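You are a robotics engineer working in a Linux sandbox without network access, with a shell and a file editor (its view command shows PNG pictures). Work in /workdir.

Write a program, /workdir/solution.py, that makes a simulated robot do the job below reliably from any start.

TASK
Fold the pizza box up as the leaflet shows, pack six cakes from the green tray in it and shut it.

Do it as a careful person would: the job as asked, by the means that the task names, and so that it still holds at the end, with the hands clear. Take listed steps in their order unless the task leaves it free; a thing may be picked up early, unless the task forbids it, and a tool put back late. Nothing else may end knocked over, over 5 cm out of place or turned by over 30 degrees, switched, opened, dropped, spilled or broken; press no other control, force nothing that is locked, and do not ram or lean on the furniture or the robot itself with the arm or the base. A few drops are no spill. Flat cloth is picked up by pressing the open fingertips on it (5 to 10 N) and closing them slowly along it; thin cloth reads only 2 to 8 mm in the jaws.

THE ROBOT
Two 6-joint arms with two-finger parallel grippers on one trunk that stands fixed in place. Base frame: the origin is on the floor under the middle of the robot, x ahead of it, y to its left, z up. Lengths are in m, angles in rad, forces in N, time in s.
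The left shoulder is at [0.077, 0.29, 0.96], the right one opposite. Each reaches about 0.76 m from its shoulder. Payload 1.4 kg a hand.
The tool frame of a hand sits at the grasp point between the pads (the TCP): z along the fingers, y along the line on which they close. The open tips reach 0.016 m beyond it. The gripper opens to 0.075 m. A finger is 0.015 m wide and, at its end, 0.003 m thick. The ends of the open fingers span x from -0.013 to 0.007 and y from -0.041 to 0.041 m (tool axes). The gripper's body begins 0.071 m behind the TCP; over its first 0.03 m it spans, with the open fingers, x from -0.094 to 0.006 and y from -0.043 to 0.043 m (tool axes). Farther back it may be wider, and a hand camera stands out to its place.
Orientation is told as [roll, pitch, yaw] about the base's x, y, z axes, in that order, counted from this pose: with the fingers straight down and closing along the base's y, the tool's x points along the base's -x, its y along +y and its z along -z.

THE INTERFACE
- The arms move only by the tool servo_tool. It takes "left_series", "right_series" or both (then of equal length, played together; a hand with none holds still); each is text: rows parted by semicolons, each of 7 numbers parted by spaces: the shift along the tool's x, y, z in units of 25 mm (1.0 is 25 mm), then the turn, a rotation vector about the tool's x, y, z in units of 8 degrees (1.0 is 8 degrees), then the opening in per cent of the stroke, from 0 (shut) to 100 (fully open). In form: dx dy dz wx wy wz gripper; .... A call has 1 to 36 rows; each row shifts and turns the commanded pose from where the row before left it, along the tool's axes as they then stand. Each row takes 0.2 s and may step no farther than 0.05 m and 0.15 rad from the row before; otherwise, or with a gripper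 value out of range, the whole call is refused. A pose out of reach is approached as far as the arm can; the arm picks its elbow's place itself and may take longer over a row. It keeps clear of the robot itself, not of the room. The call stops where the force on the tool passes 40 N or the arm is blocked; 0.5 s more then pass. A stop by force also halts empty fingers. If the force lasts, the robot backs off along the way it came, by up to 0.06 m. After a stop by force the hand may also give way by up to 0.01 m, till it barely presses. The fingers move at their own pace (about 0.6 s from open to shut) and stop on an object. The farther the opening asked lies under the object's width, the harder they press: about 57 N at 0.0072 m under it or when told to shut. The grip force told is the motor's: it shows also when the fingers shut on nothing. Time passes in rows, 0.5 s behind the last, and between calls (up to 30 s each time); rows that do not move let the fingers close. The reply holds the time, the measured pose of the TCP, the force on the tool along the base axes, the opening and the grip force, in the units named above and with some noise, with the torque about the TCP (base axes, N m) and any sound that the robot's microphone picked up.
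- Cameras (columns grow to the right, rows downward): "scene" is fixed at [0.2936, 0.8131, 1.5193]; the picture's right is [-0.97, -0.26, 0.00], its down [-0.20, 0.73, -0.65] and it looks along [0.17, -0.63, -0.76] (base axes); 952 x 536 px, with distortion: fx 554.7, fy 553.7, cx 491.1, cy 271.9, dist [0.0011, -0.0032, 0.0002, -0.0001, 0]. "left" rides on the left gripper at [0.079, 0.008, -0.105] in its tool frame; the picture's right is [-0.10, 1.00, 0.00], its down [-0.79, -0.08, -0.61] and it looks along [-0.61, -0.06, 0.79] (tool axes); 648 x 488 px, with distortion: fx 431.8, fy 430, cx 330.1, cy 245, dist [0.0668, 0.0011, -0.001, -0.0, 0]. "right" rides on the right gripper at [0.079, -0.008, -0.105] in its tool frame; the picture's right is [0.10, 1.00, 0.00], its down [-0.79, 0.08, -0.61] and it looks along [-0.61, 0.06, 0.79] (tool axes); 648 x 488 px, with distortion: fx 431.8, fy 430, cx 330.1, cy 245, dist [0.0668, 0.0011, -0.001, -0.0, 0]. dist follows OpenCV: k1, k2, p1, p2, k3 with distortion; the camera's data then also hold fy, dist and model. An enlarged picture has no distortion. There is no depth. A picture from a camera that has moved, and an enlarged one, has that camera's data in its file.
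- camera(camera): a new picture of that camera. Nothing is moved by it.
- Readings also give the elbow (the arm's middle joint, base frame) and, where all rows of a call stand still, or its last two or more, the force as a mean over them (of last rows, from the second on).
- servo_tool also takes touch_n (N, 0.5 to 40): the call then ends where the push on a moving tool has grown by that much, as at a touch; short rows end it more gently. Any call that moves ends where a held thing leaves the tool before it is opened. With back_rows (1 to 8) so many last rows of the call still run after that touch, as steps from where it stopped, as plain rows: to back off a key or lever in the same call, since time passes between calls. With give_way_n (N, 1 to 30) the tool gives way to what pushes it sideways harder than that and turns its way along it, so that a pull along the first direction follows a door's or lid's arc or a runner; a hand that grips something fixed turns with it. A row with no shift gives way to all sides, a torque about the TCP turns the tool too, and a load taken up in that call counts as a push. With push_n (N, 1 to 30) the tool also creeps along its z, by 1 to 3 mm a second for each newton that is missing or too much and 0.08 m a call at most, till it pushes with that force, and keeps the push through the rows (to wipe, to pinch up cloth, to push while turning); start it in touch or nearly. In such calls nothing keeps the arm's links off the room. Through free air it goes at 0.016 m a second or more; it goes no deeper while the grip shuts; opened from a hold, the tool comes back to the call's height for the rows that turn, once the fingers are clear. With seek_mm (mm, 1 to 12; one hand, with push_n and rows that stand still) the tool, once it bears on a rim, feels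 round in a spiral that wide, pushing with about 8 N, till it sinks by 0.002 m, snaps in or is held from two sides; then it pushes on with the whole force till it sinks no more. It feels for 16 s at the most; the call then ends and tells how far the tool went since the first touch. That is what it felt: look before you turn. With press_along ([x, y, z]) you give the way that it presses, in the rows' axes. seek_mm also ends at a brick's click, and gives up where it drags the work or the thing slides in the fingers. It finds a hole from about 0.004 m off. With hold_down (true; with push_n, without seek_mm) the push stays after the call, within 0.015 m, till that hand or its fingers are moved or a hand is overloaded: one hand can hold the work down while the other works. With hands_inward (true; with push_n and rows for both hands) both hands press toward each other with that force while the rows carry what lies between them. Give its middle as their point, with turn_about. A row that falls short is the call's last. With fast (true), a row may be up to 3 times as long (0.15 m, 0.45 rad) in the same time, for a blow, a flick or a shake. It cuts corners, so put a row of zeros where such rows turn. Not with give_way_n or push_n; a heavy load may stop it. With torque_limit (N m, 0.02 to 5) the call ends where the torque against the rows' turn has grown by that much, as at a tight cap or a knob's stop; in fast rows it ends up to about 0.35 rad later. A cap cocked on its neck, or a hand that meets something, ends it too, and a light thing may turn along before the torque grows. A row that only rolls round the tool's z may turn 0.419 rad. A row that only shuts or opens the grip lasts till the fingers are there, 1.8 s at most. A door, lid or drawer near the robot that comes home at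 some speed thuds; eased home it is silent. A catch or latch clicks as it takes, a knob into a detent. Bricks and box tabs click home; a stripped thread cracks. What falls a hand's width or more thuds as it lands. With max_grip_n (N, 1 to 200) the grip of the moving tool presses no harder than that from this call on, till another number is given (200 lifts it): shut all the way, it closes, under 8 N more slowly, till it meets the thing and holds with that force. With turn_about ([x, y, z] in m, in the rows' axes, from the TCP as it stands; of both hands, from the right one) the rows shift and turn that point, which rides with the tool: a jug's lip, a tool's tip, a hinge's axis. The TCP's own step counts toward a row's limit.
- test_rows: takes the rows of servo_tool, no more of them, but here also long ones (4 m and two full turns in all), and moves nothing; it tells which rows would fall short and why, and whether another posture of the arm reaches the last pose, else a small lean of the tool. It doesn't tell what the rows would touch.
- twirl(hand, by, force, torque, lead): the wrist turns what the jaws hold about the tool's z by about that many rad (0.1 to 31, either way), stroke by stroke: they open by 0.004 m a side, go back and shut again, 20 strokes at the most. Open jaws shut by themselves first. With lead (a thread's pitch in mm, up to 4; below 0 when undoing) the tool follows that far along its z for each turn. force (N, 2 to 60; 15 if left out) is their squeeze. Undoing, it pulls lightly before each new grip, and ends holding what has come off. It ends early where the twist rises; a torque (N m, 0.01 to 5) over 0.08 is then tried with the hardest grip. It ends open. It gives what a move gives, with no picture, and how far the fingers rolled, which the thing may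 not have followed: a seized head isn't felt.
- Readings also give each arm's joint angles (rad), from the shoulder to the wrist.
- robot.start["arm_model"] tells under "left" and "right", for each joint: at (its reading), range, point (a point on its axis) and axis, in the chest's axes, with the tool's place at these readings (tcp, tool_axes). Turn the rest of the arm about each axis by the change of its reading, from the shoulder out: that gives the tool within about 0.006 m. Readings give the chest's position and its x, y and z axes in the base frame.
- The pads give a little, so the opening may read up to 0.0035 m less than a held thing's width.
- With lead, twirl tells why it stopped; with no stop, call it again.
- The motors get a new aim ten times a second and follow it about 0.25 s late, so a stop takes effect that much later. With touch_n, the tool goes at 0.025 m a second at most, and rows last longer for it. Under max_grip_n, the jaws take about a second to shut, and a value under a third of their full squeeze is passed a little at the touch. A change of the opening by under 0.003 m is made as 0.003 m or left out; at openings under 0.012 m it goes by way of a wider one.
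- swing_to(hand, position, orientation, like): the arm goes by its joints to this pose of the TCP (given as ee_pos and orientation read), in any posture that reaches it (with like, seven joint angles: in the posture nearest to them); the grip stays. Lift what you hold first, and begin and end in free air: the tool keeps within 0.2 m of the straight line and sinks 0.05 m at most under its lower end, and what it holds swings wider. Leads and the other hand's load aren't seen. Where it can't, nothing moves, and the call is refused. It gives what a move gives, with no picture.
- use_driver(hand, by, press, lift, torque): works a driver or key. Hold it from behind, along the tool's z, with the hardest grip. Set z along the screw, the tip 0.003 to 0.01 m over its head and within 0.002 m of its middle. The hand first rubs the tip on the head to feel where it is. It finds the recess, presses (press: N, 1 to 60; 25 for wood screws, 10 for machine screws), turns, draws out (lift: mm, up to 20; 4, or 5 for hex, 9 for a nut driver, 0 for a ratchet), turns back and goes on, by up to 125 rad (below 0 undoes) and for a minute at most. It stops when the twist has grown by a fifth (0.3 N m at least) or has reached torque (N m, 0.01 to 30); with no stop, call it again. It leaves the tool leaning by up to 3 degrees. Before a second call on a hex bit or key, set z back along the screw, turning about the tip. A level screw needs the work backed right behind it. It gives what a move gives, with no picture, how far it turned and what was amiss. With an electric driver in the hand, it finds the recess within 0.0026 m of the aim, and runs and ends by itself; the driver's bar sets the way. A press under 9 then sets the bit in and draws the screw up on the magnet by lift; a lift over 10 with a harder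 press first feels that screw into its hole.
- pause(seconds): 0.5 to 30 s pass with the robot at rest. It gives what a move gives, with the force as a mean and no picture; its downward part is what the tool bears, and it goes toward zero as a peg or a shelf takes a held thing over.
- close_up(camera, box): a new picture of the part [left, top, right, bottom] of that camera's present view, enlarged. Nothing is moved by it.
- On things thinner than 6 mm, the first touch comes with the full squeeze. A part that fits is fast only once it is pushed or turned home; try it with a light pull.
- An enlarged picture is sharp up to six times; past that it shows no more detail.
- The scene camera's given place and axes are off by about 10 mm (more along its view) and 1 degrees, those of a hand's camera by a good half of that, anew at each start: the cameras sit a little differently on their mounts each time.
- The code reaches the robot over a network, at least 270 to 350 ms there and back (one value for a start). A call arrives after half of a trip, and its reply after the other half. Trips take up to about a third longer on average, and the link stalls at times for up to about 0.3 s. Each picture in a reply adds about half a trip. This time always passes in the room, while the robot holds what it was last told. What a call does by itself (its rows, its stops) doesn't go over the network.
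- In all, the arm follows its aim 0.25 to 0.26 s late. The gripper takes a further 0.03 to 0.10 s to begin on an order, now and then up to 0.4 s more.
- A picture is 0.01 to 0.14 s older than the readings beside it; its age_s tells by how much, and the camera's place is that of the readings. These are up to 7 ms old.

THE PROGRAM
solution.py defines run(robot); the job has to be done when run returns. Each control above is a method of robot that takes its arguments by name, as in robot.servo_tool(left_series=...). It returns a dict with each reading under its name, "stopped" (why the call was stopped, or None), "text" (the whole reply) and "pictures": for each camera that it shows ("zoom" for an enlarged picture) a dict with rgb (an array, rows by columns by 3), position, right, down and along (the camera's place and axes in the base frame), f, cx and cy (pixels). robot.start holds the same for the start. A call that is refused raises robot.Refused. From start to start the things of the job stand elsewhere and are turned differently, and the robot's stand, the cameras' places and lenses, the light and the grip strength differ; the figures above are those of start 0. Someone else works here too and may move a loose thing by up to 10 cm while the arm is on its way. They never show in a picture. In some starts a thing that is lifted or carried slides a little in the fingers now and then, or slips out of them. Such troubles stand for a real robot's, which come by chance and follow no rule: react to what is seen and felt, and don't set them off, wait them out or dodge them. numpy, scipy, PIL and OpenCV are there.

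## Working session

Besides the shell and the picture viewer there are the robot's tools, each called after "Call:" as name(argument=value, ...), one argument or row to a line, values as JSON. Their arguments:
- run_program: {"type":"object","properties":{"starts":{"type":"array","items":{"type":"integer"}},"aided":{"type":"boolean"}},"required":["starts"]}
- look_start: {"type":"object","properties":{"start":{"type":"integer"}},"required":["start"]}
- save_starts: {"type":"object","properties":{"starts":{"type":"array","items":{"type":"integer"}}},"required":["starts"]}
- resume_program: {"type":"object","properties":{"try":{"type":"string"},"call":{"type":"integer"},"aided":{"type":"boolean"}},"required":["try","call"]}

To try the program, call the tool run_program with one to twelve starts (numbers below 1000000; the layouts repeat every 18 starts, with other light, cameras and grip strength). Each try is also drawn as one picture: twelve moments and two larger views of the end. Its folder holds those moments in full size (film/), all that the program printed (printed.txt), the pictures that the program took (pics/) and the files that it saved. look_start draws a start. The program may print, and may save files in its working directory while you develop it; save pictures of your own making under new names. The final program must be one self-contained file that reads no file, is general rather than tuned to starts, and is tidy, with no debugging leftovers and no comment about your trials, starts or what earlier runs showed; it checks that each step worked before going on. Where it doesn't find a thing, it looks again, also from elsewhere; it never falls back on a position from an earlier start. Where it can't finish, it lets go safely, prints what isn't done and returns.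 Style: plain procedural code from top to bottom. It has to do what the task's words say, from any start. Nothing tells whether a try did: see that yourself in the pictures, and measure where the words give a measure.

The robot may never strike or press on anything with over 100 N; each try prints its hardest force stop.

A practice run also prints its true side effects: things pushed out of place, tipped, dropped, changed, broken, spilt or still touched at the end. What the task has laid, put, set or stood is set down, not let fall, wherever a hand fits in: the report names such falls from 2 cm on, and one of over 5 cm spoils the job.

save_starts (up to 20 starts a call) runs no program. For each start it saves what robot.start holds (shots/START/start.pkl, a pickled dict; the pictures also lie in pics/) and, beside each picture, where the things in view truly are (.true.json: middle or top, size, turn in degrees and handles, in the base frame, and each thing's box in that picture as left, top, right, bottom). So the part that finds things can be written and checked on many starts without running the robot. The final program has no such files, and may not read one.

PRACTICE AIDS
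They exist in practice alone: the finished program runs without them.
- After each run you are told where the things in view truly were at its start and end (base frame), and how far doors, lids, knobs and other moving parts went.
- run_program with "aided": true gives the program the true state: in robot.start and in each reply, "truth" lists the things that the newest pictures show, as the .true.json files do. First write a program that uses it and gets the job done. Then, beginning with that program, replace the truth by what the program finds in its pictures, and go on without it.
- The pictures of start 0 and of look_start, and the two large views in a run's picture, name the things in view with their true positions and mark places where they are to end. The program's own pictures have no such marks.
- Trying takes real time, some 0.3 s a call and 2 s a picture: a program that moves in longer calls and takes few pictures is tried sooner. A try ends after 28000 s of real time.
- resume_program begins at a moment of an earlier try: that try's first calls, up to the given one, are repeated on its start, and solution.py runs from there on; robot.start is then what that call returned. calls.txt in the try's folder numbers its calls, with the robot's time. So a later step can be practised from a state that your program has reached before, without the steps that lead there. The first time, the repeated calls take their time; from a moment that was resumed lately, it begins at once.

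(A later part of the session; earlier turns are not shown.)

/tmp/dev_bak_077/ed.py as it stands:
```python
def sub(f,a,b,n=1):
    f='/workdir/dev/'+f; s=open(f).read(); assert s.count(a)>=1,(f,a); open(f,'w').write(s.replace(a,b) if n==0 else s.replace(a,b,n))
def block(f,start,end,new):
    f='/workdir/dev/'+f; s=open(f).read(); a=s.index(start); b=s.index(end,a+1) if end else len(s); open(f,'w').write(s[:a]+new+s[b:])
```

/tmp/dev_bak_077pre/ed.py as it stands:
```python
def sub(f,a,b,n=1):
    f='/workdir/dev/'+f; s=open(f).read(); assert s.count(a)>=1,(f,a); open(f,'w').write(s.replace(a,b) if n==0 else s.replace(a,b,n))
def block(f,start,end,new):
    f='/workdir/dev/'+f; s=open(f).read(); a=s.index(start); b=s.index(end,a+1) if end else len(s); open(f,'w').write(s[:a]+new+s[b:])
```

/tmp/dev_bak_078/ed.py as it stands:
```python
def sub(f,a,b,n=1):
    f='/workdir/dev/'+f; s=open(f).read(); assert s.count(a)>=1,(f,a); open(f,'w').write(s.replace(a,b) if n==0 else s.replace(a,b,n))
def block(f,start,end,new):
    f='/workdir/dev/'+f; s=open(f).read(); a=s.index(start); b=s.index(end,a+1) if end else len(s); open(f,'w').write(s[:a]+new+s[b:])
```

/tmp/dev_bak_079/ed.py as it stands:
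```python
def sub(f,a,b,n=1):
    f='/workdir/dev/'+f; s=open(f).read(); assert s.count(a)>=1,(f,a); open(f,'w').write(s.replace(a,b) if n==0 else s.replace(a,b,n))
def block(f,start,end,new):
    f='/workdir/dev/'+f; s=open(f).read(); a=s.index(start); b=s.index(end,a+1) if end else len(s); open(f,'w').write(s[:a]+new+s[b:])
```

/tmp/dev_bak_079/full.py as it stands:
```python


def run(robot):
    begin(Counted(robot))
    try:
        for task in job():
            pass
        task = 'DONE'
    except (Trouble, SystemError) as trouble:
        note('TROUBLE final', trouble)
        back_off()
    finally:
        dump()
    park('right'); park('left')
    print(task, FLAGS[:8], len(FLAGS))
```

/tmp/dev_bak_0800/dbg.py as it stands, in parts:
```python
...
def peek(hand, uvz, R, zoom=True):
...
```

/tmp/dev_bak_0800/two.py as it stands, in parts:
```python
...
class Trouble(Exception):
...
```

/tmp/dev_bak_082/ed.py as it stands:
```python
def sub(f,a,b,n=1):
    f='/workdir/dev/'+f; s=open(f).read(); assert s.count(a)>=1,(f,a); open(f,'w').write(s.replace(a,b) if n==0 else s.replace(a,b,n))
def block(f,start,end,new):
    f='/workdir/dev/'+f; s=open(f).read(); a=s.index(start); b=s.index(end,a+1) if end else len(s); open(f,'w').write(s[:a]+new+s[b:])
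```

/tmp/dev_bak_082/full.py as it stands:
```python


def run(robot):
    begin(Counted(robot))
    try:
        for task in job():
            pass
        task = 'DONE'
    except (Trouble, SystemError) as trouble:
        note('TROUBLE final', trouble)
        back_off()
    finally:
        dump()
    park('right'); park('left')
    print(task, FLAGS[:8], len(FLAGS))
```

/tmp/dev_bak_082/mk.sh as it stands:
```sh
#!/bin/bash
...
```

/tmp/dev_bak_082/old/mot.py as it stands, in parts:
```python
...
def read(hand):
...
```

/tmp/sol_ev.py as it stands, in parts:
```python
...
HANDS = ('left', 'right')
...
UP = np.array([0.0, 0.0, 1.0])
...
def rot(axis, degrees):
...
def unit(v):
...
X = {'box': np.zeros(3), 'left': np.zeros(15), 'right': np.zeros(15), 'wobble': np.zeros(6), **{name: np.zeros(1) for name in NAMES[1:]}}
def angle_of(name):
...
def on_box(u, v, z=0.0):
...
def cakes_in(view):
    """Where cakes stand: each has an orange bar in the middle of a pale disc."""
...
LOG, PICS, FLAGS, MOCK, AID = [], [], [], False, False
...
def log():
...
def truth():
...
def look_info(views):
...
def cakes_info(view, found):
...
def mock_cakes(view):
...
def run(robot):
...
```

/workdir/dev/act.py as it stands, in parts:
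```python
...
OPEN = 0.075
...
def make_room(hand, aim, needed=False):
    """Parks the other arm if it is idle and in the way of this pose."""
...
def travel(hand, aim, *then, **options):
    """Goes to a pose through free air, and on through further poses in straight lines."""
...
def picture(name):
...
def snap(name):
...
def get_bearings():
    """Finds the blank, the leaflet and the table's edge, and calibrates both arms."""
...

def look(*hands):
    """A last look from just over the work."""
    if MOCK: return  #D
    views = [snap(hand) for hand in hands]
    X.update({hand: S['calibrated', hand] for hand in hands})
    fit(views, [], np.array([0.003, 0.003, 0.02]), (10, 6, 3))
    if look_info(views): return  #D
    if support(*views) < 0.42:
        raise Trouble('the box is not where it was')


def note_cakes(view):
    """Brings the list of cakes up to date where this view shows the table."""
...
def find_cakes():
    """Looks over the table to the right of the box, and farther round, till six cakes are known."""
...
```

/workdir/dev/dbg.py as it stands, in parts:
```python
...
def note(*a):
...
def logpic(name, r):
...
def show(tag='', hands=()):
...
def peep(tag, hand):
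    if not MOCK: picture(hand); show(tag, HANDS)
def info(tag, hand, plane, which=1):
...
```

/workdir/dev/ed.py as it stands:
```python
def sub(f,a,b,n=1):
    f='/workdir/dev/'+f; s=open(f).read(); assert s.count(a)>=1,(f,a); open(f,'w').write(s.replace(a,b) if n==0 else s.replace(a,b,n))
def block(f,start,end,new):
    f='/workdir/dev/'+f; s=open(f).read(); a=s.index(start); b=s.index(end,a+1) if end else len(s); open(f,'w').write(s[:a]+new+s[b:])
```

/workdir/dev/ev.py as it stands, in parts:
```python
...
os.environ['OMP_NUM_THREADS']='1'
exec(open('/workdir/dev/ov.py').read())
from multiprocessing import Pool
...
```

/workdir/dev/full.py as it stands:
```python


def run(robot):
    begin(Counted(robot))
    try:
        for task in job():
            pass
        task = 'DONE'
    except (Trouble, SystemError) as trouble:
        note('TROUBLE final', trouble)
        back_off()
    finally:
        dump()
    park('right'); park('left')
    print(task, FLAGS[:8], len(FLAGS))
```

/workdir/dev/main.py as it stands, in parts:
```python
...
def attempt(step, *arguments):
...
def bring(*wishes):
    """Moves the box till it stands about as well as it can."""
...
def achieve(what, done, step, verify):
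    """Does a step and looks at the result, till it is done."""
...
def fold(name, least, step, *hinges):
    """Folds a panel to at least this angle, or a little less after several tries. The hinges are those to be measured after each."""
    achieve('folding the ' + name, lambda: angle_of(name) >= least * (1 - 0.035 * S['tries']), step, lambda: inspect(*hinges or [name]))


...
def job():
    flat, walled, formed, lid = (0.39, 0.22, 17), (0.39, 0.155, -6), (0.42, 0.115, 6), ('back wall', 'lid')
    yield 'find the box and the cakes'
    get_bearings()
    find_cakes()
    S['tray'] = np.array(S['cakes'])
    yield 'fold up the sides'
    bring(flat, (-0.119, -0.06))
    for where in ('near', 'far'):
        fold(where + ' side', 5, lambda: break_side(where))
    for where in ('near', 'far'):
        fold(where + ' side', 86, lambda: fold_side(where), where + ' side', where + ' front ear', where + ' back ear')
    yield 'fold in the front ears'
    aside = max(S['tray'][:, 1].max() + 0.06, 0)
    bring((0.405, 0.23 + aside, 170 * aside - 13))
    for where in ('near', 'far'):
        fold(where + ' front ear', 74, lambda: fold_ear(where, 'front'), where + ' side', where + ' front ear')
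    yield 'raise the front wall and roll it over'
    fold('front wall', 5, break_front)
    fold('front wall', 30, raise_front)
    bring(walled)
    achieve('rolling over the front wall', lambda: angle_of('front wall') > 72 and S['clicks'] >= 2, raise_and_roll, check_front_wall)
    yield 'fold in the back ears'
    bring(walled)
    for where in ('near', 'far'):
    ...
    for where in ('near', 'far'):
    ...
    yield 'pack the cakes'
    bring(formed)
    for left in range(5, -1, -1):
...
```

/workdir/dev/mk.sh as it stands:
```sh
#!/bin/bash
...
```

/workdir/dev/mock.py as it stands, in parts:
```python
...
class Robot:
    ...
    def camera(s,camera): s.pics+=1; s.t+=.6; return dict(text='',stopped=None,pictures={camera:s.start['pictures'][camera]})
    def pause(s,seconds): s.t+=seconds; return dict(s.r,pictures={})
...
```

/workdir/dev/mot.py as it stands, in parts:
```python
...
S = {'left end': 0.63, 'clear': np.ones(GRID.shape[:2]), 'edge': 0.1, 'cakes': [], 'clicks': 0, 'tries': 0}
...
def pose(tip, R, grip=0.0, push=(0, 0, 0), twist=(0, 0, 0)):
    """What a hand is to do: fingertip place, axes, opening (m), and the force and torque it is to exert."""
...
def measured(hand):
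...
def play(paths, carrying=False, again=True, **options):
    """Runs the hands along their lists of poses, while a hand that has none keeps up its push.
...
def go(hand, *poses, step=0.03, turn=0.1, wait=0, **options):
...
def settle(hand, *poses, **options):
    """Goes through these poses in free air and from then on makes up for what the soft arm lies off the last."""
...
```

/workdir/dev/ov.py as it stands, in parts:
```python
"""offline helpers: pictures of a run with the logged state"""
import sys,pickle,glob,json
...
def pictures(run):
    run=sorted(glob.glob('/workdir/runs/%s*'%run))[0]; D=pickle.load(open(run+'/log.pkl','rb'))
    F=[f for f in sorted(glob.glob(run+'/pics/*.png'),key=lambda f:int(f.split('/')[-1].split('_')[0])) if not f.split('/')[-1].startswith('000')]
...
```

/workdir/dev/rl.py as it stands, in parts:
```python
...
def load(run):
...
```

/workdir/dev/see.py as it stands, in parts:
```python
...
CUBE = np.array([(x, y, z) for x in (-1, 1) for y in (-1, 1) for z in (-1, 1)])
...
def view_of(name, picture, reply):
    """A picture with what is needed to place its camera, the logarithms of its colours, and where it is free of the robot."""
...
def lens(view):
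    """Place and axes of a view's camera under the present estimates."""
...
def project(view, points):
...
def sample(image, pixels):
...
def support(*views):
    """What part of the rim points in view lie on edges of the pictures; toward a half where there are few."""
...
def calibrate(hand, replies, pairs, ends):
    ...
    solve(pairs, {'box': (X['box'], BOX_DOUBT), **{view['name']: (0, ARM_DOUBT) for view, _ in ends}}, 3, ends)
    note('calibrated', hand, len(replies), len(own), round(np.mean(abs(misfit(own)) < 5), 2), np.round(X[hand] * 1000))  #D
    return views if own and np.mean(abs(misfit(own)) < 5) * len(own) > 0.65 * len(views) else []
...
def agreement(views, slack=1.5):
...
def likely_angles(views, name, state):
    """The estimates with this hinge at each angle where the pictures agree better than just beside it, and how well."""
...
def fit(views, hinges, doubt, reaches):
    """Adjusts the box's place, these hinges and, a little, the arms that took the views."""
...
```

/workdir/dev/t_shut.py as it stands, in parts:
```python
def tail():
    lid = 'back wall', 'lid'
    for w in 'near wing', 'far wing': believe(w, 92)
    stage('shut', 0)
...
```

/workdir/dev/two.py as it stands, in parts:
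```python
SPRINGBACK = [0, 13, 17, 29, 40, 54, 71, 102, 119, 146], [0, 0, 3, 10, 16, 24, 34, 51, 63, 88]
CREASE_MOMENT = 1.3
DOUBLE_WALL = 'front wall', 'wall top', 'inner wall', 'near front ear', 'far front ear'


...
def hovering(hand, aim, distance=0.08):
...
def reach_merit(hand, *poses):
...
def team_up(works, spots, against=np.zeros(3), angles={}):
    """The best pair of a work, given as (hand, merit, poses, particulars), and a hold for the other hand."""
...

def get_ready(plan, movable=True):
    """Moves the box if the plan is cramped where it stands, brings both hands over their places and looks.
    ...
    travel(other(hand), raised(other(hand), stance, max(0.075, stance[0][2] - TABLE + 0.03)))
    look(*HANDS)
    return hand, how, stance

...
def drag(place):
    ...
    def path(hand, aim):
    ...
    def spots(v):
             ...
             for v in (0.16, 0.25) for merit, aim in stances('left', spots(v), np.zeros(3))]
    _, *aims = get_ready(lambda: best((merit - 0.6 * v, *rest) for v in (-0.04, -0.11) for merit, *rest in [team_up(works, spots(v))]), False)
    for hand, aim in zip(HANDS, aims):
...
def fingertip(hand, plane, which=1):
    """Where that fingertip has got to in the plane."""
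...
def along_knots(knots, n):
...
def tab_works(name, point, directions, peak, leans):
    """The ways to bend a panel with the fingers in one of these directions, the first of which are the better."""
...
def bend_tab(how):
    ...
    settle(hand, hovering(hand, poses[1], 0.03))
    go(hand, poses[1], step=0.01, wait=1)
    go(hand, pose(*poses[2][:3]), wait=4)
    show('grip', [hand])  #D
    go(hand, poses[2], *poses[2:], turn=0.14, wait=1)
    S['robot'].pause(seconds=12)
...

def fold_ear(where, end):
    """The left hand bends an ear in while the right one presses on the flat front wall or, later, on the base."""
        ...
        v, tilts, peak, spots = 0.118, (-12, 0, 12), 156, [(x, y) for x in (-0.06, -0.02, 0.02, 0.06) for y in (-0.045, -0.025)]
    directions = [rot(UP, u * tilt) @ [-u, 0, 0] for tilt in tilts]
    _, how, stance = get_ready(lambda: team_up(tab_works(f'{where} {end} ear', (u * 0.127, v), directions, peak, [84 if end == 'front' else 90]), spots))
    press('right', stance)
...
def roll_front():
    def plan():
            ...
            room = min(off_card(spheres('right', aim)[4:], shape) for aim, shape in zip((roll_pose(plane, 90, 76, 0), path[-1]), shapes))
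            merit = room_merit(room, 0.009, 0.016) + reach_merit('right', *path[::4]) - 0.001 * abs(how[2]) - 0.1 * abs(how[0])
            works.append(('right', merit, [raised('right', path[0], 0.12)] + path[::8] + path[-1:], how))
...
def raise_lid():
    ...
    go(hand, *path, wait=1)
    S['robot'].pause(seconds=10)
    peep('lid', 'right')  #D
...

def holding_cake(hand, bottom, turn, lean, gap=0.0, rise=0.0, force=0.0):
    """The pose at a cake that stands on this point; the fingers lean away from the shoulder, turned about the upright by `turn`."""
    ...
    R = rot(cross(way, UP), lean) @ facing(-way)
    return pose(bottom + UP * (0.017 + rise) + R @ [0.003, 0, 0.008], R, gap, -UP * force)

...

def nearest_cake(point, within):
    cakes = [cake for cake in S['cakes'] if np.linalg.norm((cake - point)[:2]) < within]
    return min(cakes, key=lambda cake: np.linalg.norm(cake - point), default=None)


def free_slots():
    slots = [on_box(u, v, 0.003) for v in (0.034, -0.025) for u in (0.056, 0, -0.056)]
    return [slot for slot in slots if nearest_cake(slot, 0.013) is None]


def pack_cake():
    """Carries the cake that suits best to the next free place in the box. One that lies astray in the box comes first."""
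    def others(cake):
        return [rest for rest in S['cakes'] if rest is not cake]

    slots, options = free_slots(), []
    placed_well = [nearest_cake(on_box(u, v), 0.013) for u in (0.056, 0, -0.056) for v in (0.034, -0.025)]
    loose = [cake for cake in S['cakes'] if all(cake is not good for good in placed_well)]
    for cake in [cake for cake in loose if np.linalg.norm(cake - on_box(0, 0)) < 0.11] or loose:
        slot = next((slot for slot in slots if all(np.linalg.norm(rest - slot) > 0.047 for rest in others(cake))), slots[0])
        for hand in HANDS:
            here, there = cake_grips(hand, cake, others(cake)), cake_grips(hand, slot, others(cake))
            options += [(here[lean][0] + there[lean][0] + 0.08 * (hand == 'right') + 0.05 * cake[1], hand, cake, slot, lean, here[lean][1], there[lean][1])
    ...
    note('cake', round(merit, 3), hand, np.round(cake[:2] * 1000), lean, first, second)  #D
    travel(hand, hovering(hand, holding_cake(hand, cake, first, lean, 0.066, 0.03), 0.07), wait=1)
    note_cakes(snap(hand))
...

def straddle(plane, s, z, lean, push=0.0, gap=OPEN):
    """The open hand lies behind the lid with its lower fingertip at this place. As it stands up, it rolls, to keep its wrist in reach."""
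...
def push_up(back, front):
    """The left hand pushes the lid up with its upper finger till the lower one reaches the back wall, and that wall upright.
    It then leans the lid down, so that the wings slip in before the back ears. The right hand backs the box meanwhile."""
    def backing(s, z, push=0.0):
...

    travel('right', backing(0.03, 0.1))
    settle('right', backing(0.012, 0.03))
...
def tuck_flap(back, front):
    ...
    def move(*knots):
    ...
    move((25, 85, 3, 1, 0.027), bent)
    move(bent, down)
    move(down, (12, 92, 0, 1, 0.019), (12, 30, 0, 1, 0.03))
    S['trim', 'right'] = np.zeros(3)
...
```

```bash
cd /workdir && cat > /tmp/earlook.py <<'E'
exec(open('/workdir/dev/ov.py').read())
from multiprocessing import Pool
def one(run):
    out=[]; P=pictures(run)
    L=pickle.load(open(glob.glob('/workdir/runs/%s'%run)[0]+'/log.pkl','rb'))['LOG']
    stages=[(l[0]['time'],l[0]['stage']) for l in L if 'stage' in l[0]]
    for i,(name,r,St,Xs,f) in enumerate(P):
        if name=='left' and 'fold_ear' in r['by'] and 'look' in r['by'] and 'drag' not in r['by']:
            ear=[s for t,s in stages if t<=r['time'] and 'ear' in s][-1].replace('folding the ','')
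            S.update(St); X.update(Xs); S['reply']=r
            T=truth().get(ear,{}).get('now',np.nan); was=angle_of(ear)
            views=[view_of(p[0],p[1]['pictures'][p[0]],p[1]) for p in P[i:i+2]]
            X.update({h:S['calibrated',h] for h in HANDS}); fit(views,[],np.array([0.003,0.003,0.02]),(10,6,3)); st=dict(X); res=[]
            for vs in views[:1],views:
                X.update(st); base=agreement(vs,3)[0]
                o=sorted(likely_angles(vs,ear,st),key=lambda o:-o[0])
                X.update(o[0][1]); res+=[angle_of(ear),o[0][0]-base,o[0][0]-(o[1][0] if len(o)>1 else 0)]
            out.append((run[4:],ear,T,was,*res))
    return out
runs=[d.split('/')[-1] for d in sorted(glob.glob('/workdir/runs/082_*')+glob.glob('/workdir/runs/079_*'))]
with Pool(2) as Pp: R=[x for o in Pp.map(one,runs) for x in o]
print(len(R))
for x in R:
    if not (abs(np.array([x[3],x[4],x[7]])-x[2])<9).all(): print(x[0],x[1],np.round(x[2:]))
E
OMP_NUM_THREADS=1 python3 /tmp/earlook.py
```

```text
92
start21 far back ear [-36. -15. -37.  32.  20. -37.  32.  20.]
start28 far front ear [-17. -16. -45.   0.   0. -21.   1.  40.]
start29 far front ear [-30. -28. -45.   0.   0. -33.   2.  31.]
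start40 far front ear [-29. -28.  -6.   0.   2. -29.  -2.   7.]
start48 far front ear [ 60.  63. -45.   0.   0.  65.  -0.   8.]
start53 near back ear [-12. -45. -13.  77.  65. -13.  85. 114.]
```

```bash
cd /workdir && cat > /tmp/e1.py <<'E'
exec(open('dev/ed.py').read())
sub('dev/act.py','''def look(*hands):
    """A last look from just over the work."""''','''def look(*hands, hinges=()):
    """A last look from just over the work, which may also measure hinges anew."""''')
sub('dev/act.py','''    if look_info(views): return  #D
    if support(*views) < 0.42:
        raise Trouble('the box is not where it was')
''','''    for name in hinges:
        X.update(max(likely_angles(views, name, dict(X)), key=lambda option: option[0])[1])
    if look_info(views): return  #D
    if support(*views) < 0.42:
        raise Trouble('the box is not where it was')
''')
sub('dev/two.py','def get_ready(plan, movable=True):','def get_ready(plan, *hinges, movable=True):')
sub('dev/two.py','    look(*HANDS)\n','    look(*HANDS, hinges=hinges)\n')
sub('dev/two.py','for merit, *rest in [team_up(works, spots(v))]), False)','for merit, *rest in [team_up(works, spots(v))]), movable=False)')
sub('dev/two.py','''    directions = [rot(UP, u * tilt) @ [-u, 0, 0] for tilt in tilts]
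    _, how, stance = get_ready(lambda: team_up(tab_works(f'{where} {end} ear', (u * 0.127, v), directions, peak, [84 if end == 'front' else 90]), spots))''',
'''    name, directions = f'{where} {end} ear', [rot(UP, u * tilt) @ [-u, 0, 0] for tilt in tilts]
    _, how, stance = get_ready(lambda: team_up(tab_works(name, (u * 0.127, v), directions, peak, [84 if end == 'front' else 90]), spots), name)''')
sub('dev/two.py','''    go(hand, poses[1], step=0.01, wait=1)
    go(hand, pose(*poses[2][:3]), wait=4)''','''    go(hand, poses[1], step=0.01, wait=1)
    if np.linalg.norm(measured(hand)[0] - poses[1][0]) > 0.015:
        raise Trouble(f'a finger has landed on the {name}')
    go(hand, pose(*poses[2][:3]), wait=4)''')
sub('dev/two.py',"reach_merit('right', *path[::4]) - 0.001 * abs(how[2]) - 0.1 * abs(how[0])","reach_merit('right', *path[::4]) - 0.1 * abs(how[0])\n            merit -= np.interp(abs(how[2]), [0, 36, 42, 48], [0, 0.036, 0.1, 0.25])")
E
python3 /tmp/e1.py; sh dev/mk.sh full.py; grep -h "^grip" runs/082_*/dbg.txt runs/079_*/dbg.txt | sed 's/.*d\[\([^]]*\)\].*/\1/' | awk '{d=sqrt($1*$1+$2*$2+$3*$3); if (d>8) print $0}'; OMP_NUM_THREADS=1 timeout 500 python3 dev/scan.py 15 '.36,.39,.42' '.19,.21,.23' '-6,5,15,25' ro,se 0.0 | cut -c1-200
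```

```text
-4 -7 12
 0  0 11
-1 -5 12
 22 -12  22
-5 -3 14
-3 -5 11
 7 -1 21
-1 -3 11
-1 -3  9
-1 -3 12
 1  0 12
-5 -8 12
0.36 0.19  -6 room[70. 25. 61.] | ro  0.36 r h0.94 F-18 m0.27 [0, 1, 36] | se  0.20 r h0.29 F-25 m0.70 [0, 48]
0.36 0.19   5 room[34. 35. 50.] | ro  0.47 r h0.91 F-18 m0.29 [0, 1, 30] | se  0.24 r h0.22 F-22 m0.84 [0, 48]
0.36 0.19  15 room[ 0. 52. 40.] | ro  0.48 r h0.71 F-18 m0.28 [-0.015, 1, 24] | se  0.24 r h0.37 F-26 m0.95 [-0.015, 48]
0.36 0.19  25 room[ 0. 60. 32.] | ro  0.48 r h0.67 F-18 m0.30 [-0.015, 1, 24] | se  0.26 r h0.25 F-26 m1.10 [-0.015, 48]
0.36 0.21  -6 room[70. 42. 61.] | ro  0.38 r h0.96 F-18 m0.13 [-0.045, -1, 12] | se  0.19 r h0.34 F-26 m0.55 [0, 48]
0.36 0.21   5 room[36. 54. 50.] | ro  0.46 r h0.90 F-18 m0.28 [0, 1, 36] | se  0.24 r h0.21 F-26 m0.76 [0, 48]
0.36 0.21  15 room[ 0. 71. 40.] | ro  0.47 r h0.70 F-18 m0.30 [-0.015, 1, 30] | se  0.24 r h0.64 F-26 m0.94 [-0.015, 48]
0.36 0.21  25 room[ 0. 78. 32.] | ro  0.47 r h0.91 F-18 m0.36 [-0.045, 1, 24] | se  0.26 r h0.46 F-26 m0.90 [-0.015, 42]
0.36 0.23  -6 room[70. 60. 61.] | ro  0.26 r h0.97 F-18 m0.04 [-0.03, -1, 18] | se  0.16 r h0.45 F-24 m0.39 [0, 48]
0.36 0.23   5 room[37. 74. 50.] | ro  0.43 r h0.89 F-18 m0.26 [0, 1, 42] | se  0.23 r h0.26 F-26 m0.61 [0, 48]
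0.36 0.23  15 room[ 0. 89. 40.] | ro  0.46 r h0.90 F-18 m0.31 [-0.015, 1, 36] | se  0.25 r h0.19 F-22 m0.54 [-0.015, 36]
0.36 0.23  25 room[ 0. 96. 32.] | ro  0.47 r h0.92 F-18 m0.31 [-0.03, 1, 30] | se  0.25 r h0.52 F-26 m1.00 [-0.03, 48]
0.39 0.19  15 room[24. 41. 70.] | ro  0.48 r h0.83 F-18 m0.32 [-0.045, 1, 24] | se  0.22 r h0.47 F-25 m0.97 [-0.03, 48]
0.39 0.19  25 room[ 0. 48. 62.] | ro  0.48 r h0.66 F-18 m0.38 [-0.045, 1, 24] | se  0.25 r h0.42 F-26 m1.08 [-0.015, 48]
0.39 0.21  -6 room[100.  33.  91.] | ro  0.42 r h0.80 F-18 m0.22 [0, 1, 48] | se  0.21 r h0.41 F-23 m0.50 [-0.015, 48]
0.39 0.21   5 room[66. 50. 80.] | ro  0.46 r h0.82 F-18 m0.30 [-0.03, 1, 36] | se  0.23 r h0.26 F-20 m0.73 [-0.015, 48]
0.39 0.21  15 room[24. 59. 70.] | ro  0.47 r h0.84 F-18 m0.27 [-0.03, 1, 30] | se  0.22 r h0.16 F-20 m0.73 [-0.015, 42]
0.39 0.21  25 room[ 0. 67. 62.] | ro  0.47 r h0.64 F-18 m0.24 [-0.045, 1, 24] | se  0.25 r h0.27 F-25 m0.94 [-0.015, 48]
0.39 0.23  -6 room[100.  52.  91.] | ro  0.27 r h0.81 F-18 m0.07 [0, 1, 48] | se  0.21 r h0.46 F-23 m0.35 [-0.015, 48]
0.39 0.23   5 room[67. 70. 80.] | ro  0.44 r h0.83 F-18 m0.31 [0, 1, 48] | se  0.23 r h0.31 F-21 m0.58 [-0.015, 48]
0.39 0.23  15 room[26. 78. 70.] | ro  0.46 r h0.84 F-18 m0.29 [-0.03, 1, 36] | se  0.24 r h0.19 F-20 m0.59 [-0.015, 42]
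0.39 0.23  25 room[ 0. 86. 62.] | ro  0.47 r h0.84 F-18 m0.29 [-0.045, 1, 30] | se  0.24 r h0.28 F-26 m0.80 [-0.015, 48]
0.42 0.19  25 room[21. 39. 92.] | ro  0.47 r h0.78 F-18 m0.25 [-0.045, 1, 24] | se  0.24 r h0.29 F-22 m0.95 [-0.015, 48]
0.42 0.21   5 room[ 96.  44. 110.] | ro  0.46 r h0.75 F-18 m0.26 [-0.045, 1, 36] | se  0.21 r h0.26 F-17 m0.70 [-0.03, 48]
0.42 0.21  15 room[ 54.  51. 100.] | ro  0.46 r h1.02 F-18 m0.41 [-0.045, 1, 36] | se  0.22 r h0.15 F-19 m0.61 [-0.015, 42]
0.42 0.21  25 room[21. 57. 92.] | ro  0.47 r h0.99 F-18 m0.31 [-0.045, 1, 30] | se  0.24 r h0.21 F-25 m0.92 [-0.03, 48]
0.42 0.23  -6 room[117.  52. 121.] | ro  0.27 r h0.51 F-18 m0.05 [-0.03, 1, 48] | se  0.16 r h0.47 F-20 m0.33 [-0.045, 48]
0.42 0.23   5 room[ 97.  64. 110.] | ro  0.44 r h0.42 F-18 m0.37 [-0.045, 1, 48] | se  0.20 r h0.30 F-18 m0.55 [-0.03, 48]
0.42 0.23  15 room[ 55.  71. 100.] | ro  0.46 r h0.77 F-18 m0.27 [-0.045, 1, 36] | se  0.23 r h0.19 F-19 m0.62 [-0.015, 48]
0.42 0.23  25 room[21. 74. 92.] | ro  0.46 r h0.98 F-18 m0.37 [-0.045, 1, 36] | se  0.22 r h0.33 F-23 m0.78 [-0.03, 48]Traceback (most recent call last):
  File "/tmp/e1.py", line 2, in <module>
    sub('dev/act.py','''def look(*hands):
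    ~~~^^^^^^^^^^^^^^^^^^^^^^^^^^^^^^^^^^
        """A last look from just over the work."""''','''def look(*hands, hinges=()):
        ^^^^^^^^^^^^^^^^^^^^^^^^^^^^^^^^^^^^^^^^^^^^^^^^^^^^^^^^^^^^^^^^^^^^^^^^^^^^^
        """A last look from just over the work, which may also measure hinges anew."""''')
        ^^^^^^^^^^^^^^^^^^^^^^^^^^^^^^^^^^^^^^^^^^^^^^^^^^^^^^^^^^^^^^^^^^^^^^^^^^^^^^^^^^
  File "<string>", line 2, in sub
FileNotFoundError: [Errno 2] No such file or directory: '/workdir/dev/dev/act.py'
```

```bash
cd /workdir && sed -i "s#'dev/#'#g; s#exec(open('ed.py')#exec(open('dev/ed.py')#" /tmp/e1.py && python3 /tmp/e1.py; for f in runs/082_*/dbg.txt runs/079_*/dbg.txt; do awk '/^===/{st=$0} /^grip/{s=$0; sub(/.* d\[/,"",s); sub(/\].*/,"",s); split(s,a," "); d=sqrt(a[1]^2+a[2]^2+a[3]^2); if (d>7 && st !~ /front wall/) print FILENAME, substr(st,1,40), s}' $f; done
```

```text
runs/082_start44/dbg.txt === folding the far front ear try 0 t=59  0  0 11
runs/082_start53/dbg.txt === folding the near back ear try 0 t=96  22 -12  22
runs/079_start21/dbg.txt === folding the far back ear try 0 t=999  7 -1 21
```

```bash
cd /workdir && sh dev/mk.sh full.py && cat > /tmp/cakeerr.py <<'E'
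exec(open('/workdir/dev/ov.py').read())
from multiprocessing import Pool
def one(run):
    out=[]; P=pictures(run); clear=pickle.load(open('/workdir/runs/%s/log.pkl'%run,'rb'))['clear'].astype(np.float32)
    for i,(name,r,St,Xs,f) in enumerate(P):
        if {'pack_cake','find_cakes','count_cakes'}&set(r['by']) and 'inspect' not in r['by'] and 'gauge' in St:
            S.update(St); X.update(Xs); S['reply']=r; S['clear']=clear
            v=view_of(name,r['pictures'][name],r); eye,axes=lens(v)
            T=[np.array(t['centre'])+S['gauge'] for t in r['truth'] if t['name']=='cake']; found=cakes_in(v)
            for c in found:
                e=min(np.linalg.norm((c-t)[:2]) for t in T); d=c-eye
                out.append((e*1000,np.linalg.norm(d),np.degrees(np.arccos(-unit(d)[2])),np.degrees(np.arccos(unit(d)@axes[:,2])),0))
            for t in T:
                t=t-UP*.014
                if sample(v['open'], project(v, t + CUBE[None] * [0.02, 0.02, 0] + UP * 0.028)).all() and not any(np.linalg.norm((c-t)[:2])<.02 for c in found):
                    d=t-eye; out.append((-1,np.linalg.norm(d),np.degrees(np.arccos(-unit(d)[2])),np.degrees(np.arccos(unit(d)@axes[:,2])),np.linalg.norm((t-on_box(0,0))[:2])<.12))
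    return out
runs=[d.split('/')[-1] for d in sorted(glob.glob('/workdir/runs/082_*')+glob.glob('/workdir/runs/079_*'))]
with Pool(2) as Pp: R=np.array([x for o in Pp.map(one,runs) for x in o])
M=R[R[:,0]<0]; R=R[R[:,0]>=0]; print(len(R),'missed',len(M)); print(M[:,1:].round(2))
for d0,d1 in (0,.25),(.25,.35),(.35,.45),(.45,.9):
    print(d0,d1,[ '%d: %d %.0f/%.0f'%(a,len(e),np.median(e),e.max()) for a in range(0,70,10) for e in [R[(R[:,1]>d0)&(R[:,1]<=d1)&(R[:,2]>a)&(R[:,2]<=a+10),0]] if len(e)])
E
OMP_NUM_THREADS=1 python3 /tmp/cakeerr.py
```

```text
1004 missed 23
[[ 0.34 65.35 29.96  0.  ]
 [ 0.26 41.54 17.29  1.  ]
 [ 0.26 32.38 14.7   1.  ]
 [ 0.59 70.35 15.91  1.  ]
 [ 0.57 69.36 13.91  1.  ]
 [ 0.26 33.19 14.94  1.  ]
 [ 0.27 42.96 16.02  1.  ]
 [ 0.44 68.02 29.2   1.  ]
 [ 0.53 71.76 31.08  1.  ]
 [ 0.48 70.36 27.71  1.  ]
 [ 0.29 56.03 16.79  0.  ]
 [ 0.44 68.05 27.28  1.  ]
 [ 0.48 69.52 28.17  1.  ]
 [ 0.28 28.01 13.4   1.  ]
 [ 0.6  72.18 11.32  1.  ]
 [ 0.57 71.26 11.13  1.  ]
 [ 0.55 70.51 10.21  1.  ]
 [ 0.53 69.61  8.82  1.  ]
 [ 0.5  66.39 11.    1.  ]
 [ 0.47 64.74  9.64  1.  ]
 [ 0.27 44.9  25.29  1.  ]
 [ 0.49 69.96 25.93  1.  ]
 [ 0.27 48.76 25.51  1.  ]]
0 0.25 ['10: 13 2/3', '20: 34 4/10', '30: 109 4/10', '40: 122 4/10', '50: 16 3/9']
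0.25 0.35 ['10: 9 2/4', '20: 33 2/6', '30: 78 2/7', '40: 162 2/12', '50: 76 4/11', '60: 7 3/8']
0.35 0.45 ['10: 1 4/4', '20: 96 4/13', '30: 160 3/16', '40: 22 2/14', '60: 5 5/9']
0.45 0.9 ['40: 42 4/16', '50: 19 12/15']
```

```bash
cd /workdir && cat > /tmp/e2.py <<'E'
exec(open('dev/ed.py').read())
block('act.py','def note_cakes(view):','def find_cakes():','''def note_cakes(view):
    """Brings the list of cakes up to date. A far view only confirms a known cake, and a slanting one does not see behind the box's walls."""
    eye, found = lens(view)[0], cakes_in(view)
    if MOCK: return mock_cakes(view)  #D
    cakes_info(view, found)  #D
    found = [fresh for fresh in found if np.linalg.norm(fresh - eye) < 0.34 or nearest_cake(fresh, 0.025) is None or len(found) == 6]
    for cake in S['cakes']:
        shown = sample(view['open'], project(view, cake + CUBE[None] * [0.02, 0.02, 0] + UP * 0.028)).all()
        shown &= unit(eye - cake)[2] > (0.9 if np.linalg.norm(cake - on_box(0, 0)) < 0.12 else 0.6)
        if not shown and all(np.linalg.norm(cake - fresh) > 0.04 for fresh in found):
            found.append(cake)
    S['cakes'] = found


''')
E
cat dev/ed.py
```

```text
def sub(f,a,b,n=1):
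    f='/workdir/dev/'+f; s=open(f).read(); assert s.count(a)>=1,(f,a); open(f,'w').write(s.replace(a,b) if n==0 else s.replace(a,b,n))
def block(f,start,end,new):
    f='/workdir/dev/'+f; s=open(f).read(); a=s.index(start); b=s.index(end,a+1) if end else len(s); open(f,'w').write(s[:a]+new+s[b:])
```

```bash
cd /workdir && cat > /tmp/e2.py <<'E'
exec(open('dev/ed.py').read())
block('act.py','def note_cakes(view):','def find_cakes():','''def nearest_cake(point, within):
    cakes = [cake for cake in S['cakes'] if np.linalg.norm((cake - point)[:2]) < within]
    return min(cakes, key=lambda cake: np.linalg.norm(cake - point), default=None)


def note_cakes(view):
    """Brings the list of cakes up to date. A far view only confirms a known cake, and a slanting one does not see behind the box's walls."""
    eye, found = lens(view)[0], cakes_in(view)
    if MOCK: return mock_cakes(view)  #D
    cakes_info(view, found)  #D
    for i, fresh in enumerate(found):
        if np.linalg.norm(fresh - eye) > 0.34 and (known := nearest_cake(fresh, 0.025)) is not None:
            found[i] = known
    for cake in S['cakes']:
        shown = sample(view['open'], project(view, cake + CUBE[None] * [0.02, 0.02, 0] + UP * 0.028)).all()
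        steep = unit(eye - cake)[2] > (0.9 if np.linalg.norm(cake - on_box(0, 0)) < 0.12 else 0.55)
        if not (shown and steep) and all(np.linalg.norm(cake - fresh) > 0.04 for fresh in found):
            found.append(cake)
    S['cakes'] = found


''')
block('two.py','def nearest_cake(point, within):','def free_slots():','')
sub('two.py','def holding_cake(hand, bottom, turn, lean, gap=0.0, rise=0.0, force=0.0):','def holding_cake(hand, bottom, turn, lean, gap=CAKE_GAP, rise=0.0, force=0.0):')
sub('two.py','CREASE_MOMENT = 1.3\n','CREASE_MOMENT = 1.3\nCAKE_GAP = 0.0375\n')
block('two.py',"    travel(hand, hovering(hand, holding_cake(hand, cake, first, lean, 0.066, 0.03), 0.07), wait=1)","def straddle(",'''    take_cake(hand, cake, first, lean)
    set_cake(hand, slot, second, lean)


def take_cake(hand, cake, turn, lean):
    """Looks at the cake from above and again from just over it, and takes it up. The fingers shut only a little under its width, to leave no dent."""
    travel(hand, hovering(hand, holding_cake(hand, cake, turn, lean, 0.066, 0.03), 0.07), wait=1)
    note_cakes(snap(hand))
    if (cake := nearest_cake(cake, 0.02)) is None:
        raise Trouble('the cake is not where it was')
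    settle(hand, holding_cake(hand, cake, turn, lean, 0.066, 0.035))
    if not MOCK: note('  close', [np.round((seen - cake)[:2] * 1000) for seen in cakes_in(snap(hand)) if np.linalg.norm(seen - cake) < 0.04])  #D
    if S['tries'] < 2 and not MOCK and not any(np.linalg.norm(seen - cake) < 0.01 for seen in cakes_in(snap(hand))):
        raise Trouble('the cake has been moved')
    go(hand, holding_cake(hand, cake, turn, lean, 0.066), step=0.012, wait=1)
    go(hand, holding_cake(hand, cake, turn, lean), wait=7, max_grip_n=4)
    show('cake N%.1f' % S['reply'][hand + '_grip_force'], [hand])  #D
    if MOCK: S['reply'][hand + '_grip_force'] = 4; S['mock cakes'] = [c for c in S['cakes'] if c is not cake] + free_slots()[:1]  #D
    if S['reply'][hand + '_grip_force'] < 0.8:
        raise Trouble('no cake is in the fingers')
    S['cakes'] = [rest for rest in S['cakes'] if rest is not cake]
    go(hand, holding_cake(hand, cake, turn, lean, rise=0.075), carrying=True)


def set_cake(hand, slot, turn, lean):
    over, down, free = (holding_cake(hand, slot, turn, lean, *knot) for knot in ((CAKE_GAP, 0.075), (CAKE_GAP, 0), (0.054, 0.04)))
    make_room(hand, over)
    go(hand, over, carrying=True)
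    settle(hand, holding_cake(hand, slot, turn, lean, rise=0.034), step=0.015, carrying=True)
    go(hand, down, pose(*down[:3], -UP), step=0.008, wait=1, carrying=True)
    show('set N%.1f' % S['reply'][hand + '_grip_force'], [hand])  #D
    go(hand, pose(*down[:2], 0.054), wait=2)
    go(hand, free, hovering(hand, free, 0.07), step=0.02, wait=1, max_grip_n=200)
    note_cakes(snap(hand))


''')
sub('two.py','gap=CAKE_GAP, rise=0.0, force=0.0):','gap=CAKE_GAP, rise=0.0):')
sub('two.py','R @ [0.003, 0, 0.008], R, gap, -UP * force)','R @ [0.003, 0, 0.008], R, gap)')
block('two.py',"    travel('right', backing(0.03, 0.1))","    S['robot'].pause(seconds=10)",'''    def advance(*knots):
        for ends in zip(knots, knots[1:]):
            steps = along_knots(ends, 8)
            play({'left': [straddle(back, *step) for step in steps], 'right': [backing(0.002, 0.03, max(step[3] - 1, 0)) for step in steps]})
            if not MOCK: picture('right'); info('up %s' % np.round(fingertip('left', back) * 1000), 'right', front)  #D
            if fingertip('right', front)[0] > 0.022:
                raise Trouble('the box slides away')
        return fingertip('left', back)[1] < 0.051

    wall, lid = np.radians([angle_of('back wall'), angle_of('back wall') + angle_of('lid')])
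    start = max(0.145, 0.051 * np.cos(wall) + 0.1533 * np.cos(lid) + 0.02)
    travel('right', backing(0.03, 0.1))
    settle('right', backing(0.012, 0.03))
    travel('left', straddle(back, start + 0.015, 0.05, 60, 0, 0.06))
    settle('left', straddle(back, start, 0.018, 68, 0, 0.06))
    go('right', backing(0.002, 0.03), step=0.006)
    steep = 0.017, 0.042, 75, 4.5, OPEN
    if not advance((start, 0.018, 68, 0, 0.06), (0.11, 0.018, 68, 0.5, 0.06), (0.072, 0.028, 70, 2, OPEN), (0.04, 0.036, 73, 3, OPEN), steep):
        advance(steep, (0.055, 0.04, 70, 0, OPEN), (0.06, 0.022, 70, 0, OPEN), (0.035, 0.025, 73, 2, OPEN), steep := (0.017, 0.036, 75, 4.5, OPEN))
    if not advance(steep, (0.002, 0.044, 70, 8, OPEN), (0.002, 0.044, 46, 8, OPEN)):
        raise Trouble('the finger has slid up off the back wall')
''')
sub('two.py','''    It then leans the lid down, so that the wings slip in before the back ears. The right hand backs the box meanwhile."""''',
'''    Where the lid's crease has carried the finger up, it comes again, lower. It then leans the lid down, so that the wings slip in
    before the back ears. The right hand backs the box meanwhile."""''')
sub('two.py','''    move(bent, down)
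''','''    if not MOCK and front[1] @ (measured('right')[0] - S['aim', 'right'][0]) < -0.002 and S['reply']['right_grip_force'] < 0.3:
        raise Trouble('the lid flap is not in the fingers')
    move(bent, down)
    if fingertip('right', front)[1] > 0.057:
        raise Trouble('the lid flap has landed on the front wall')
''')
sub('main.py',"    get_bearings()\n","    if not attempt(get_bearings):\n        get_bearings()\n")
sub('main.py',"    bring(walled)\n    achieve('rolling","    bring((0.39, 0.155, 230 * aside - 6))\n    achieve('rolling")
sub('main.py',"    flat, walled, formed, lid = (0.39, 0.22, 17), (0.39, 0.155, -6), (0.42, 0.115, 6), ('back wall', 'lid')\n","    lid = 'back wall', 'lid'\n")
sub('main.py',"bring(flat, (-0.119, -0.06))","bring((0.39, 0.22, 17), (-0.119, -0.06))")
sub('main.py',"bring(walled)","bring((0.39, 0.155, -6))")
sub('main.py',"bring(formed)","bring((0.42, 0.115, 6))")
E
python3 /tmp/e2.py; sh dev/mk.sh full.py; cat dev/mk.sh; grep -n "MOCK" dev/*.py | grep -v "#D" | grep -v "dbg.py\|mock.py\|two_v1\|old_" | cut -c1-120; (OMP_NUM_THREADS=1 timeout 560 python3 dev/mock.py '8,15' 2>&1 | tail -5)
```

```text
#!/bin/bash
cd /workdir; cat dev/kin.py dev/card.py dev/see.py dev/see2.py dev/mot.py dev/act.py dev/dbg.py dev/two.py dev/main.py $(for f in "$@"; do echo dev/$f; done) > solution.py; python3 -m py_compile solution.py
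dev/e28.py:7:    if MOCK: X['lid'][0] = 10; shut_lid()
dev/e29.py:13:    if MOCK: X['back wall'][0] = 14; X['lid'][0] = 37
dev/e29.py:15:    if MOCK: shut_lid()
dev/e32.py:5:    if MOCK: X['back wall'][0] = 40; X['lid'][0] = 42; X['near wing'][0] = 92
dev/e35.py:15:    if not MOCK:
dev/two.py:743:    if S['tries'] < 2 and not MOCK and not any(np.linalg.norm(seen - cake) < 0.01 for seen in cakes_in(sn
dev/two.py:842:    if not MOCK and front[1] @ (measured('right')[0] - S['aim', 'right'][0]) < -0.002 and S['reply']['rig
8 t=72 calls 18 pics 16: :   !CRASH ile "solution.py", line 2025, in run /     for task in job(): /                 ~~~^^ /   File "solution.py", line 1985, in job /     find_cakes() /     ~~~~~~~~~~^^ /   File "solution.py", line 923, in find_cakes /     note_cakes(overview('r', point, 10, 0.4)) /     ~~~~~~~~~~^^^^^^^^^^^^^^^^^^^^^^^^^^^^^^^^^^^ /   File "solution.py", line 903, in note_cakes /     eye, found = lens(view)[0], cakes_in(view) /                  ~~~~^^^^^^ /   File "solution.py", line 221, in lens /     position, axes = np.array(view['position'], float), view['axes'] /                               ~~~~^^^^^^^^^^^^ / KeyError: 'position' /   
15 t=75 calls 18 pics 16: :   !CRASH ile "solution.py", line 2025, in run /     for task in job(): /                 ~~~^^ /   File "solution.py", line 1985, in job /     find_cakes() /     ~~~~~~~~~~^^ /   File "solution.py", line 923, in find_cakes /     note_cakes(overview('r', point, 10, 0.4)) /     ~~~~~~~~~~^^^^^^^^^^^^^^^^^^^^^^^^^^^^^^^^^^^ /   File "solution.py", line 903, in note_cakes /     eye, found = lens(view)[0], cakes_in(view) /                  ~~~~^^^^^^ /   File "solution.py", line 221, in lens /     position, axes = np.array(view['position'], float), view['axes'] /                               ~~~~^^^^^^^^^^^^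 / KeyError: 'position' /   
```

```bash
cd /workdir && cat > /tmp/e3.py <<'E'
exec(open('dev/ed.py').read())
sub('act.py','''    eye, found = lens(view)[0], cakes_in(view)
    if MOCK: return mock_cakes(view)  #D
''','''    if MOCK: return mock_cakes(view)  #D
    eye, found = lens(view)[0], cakes_in(view)
''')
sub('dbg.py',"    if not MOCK: picture(hand); show(tag, HANDS)","    if not MOCK: peek(hand); show(tag, HANDS)\ndef peek(name):\n    if not MOCK: logpic(name, {**S['reply'], **S['robot'].camera(camera=name)})")
sub('two.py',"picture('right'); info(","peek('right'); info(",0)
sub('two.py','''    if not MOCK: note('  close', [np.round((seen - cake)[:2] * 1000) for seen in cakes_in(snap(hand)) if np.linalg.norm(seen - cake) < 0.04])  #D
    if S['tries'] < 2 and not MOCK and not any(np.linalg.norm(seen - cake) < 0.01 for seen in cakes_in(snap(hand))):
''','''    found = cakes_in(snap(hand))
    if MOCK: found = [cake]  #D
    note('  close', [np.round((seen - cake)[:2] * 1000) for seen in found if np.linalg.norm(seen - cake) < 0.04])  #D
    if S['tries'] < 2 and not any(np.linalg.norm(seen - cake) < 0.01 for seen in found):
''')
sub('two.py',"    if not MOCK and front[1] @","    if MOCK: S['reply']['right_grip_force'] = 1  #D\n    if front[1] @")
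E
python3 /tmp/e3.py; sh dev/mk.sh full.py; grep -n "picture(" dev/two.py dev/dbg.py dev/act.py | cut -c1-140; (OMP_NUM_THREADS=1 timeout 570 python3 dev/mock.py '8,15' 2>&1 | tail -5 | cut -c1-1500)
```

```text
dev/act.py:100:def picture(name):
dev/act.py:109:    reply = picture(name)
dev/act.py:133:            replies.append(picture(hand))
8 t=1536 calls 454 pics 81: near side: ROOM l 4 feel_table; near side: ROOM l 6 feel_edge; near side: ROOM l 5 break_side; near side: ROOM l 5 let_go; far side: ROOM l 6 feel_table
15 t=1624 calls 478 pics 85: front wall: SHIFT 0.23 [405. 317.   2.] [405. 287.   7.]  ; near back ear: SHIFT 0.27 [390. 207.  -6.] [380. 207.  -6.]  
```

```bash
cd /workdir && cp -r dev /tmp/dev_bak_083 && sh dev/mk.sh full.py && grep -n "^LOG" solution.py
```

```text
930:LOG, PICS, FLAGS, MOCK, AID = [], [], [], False, False
```

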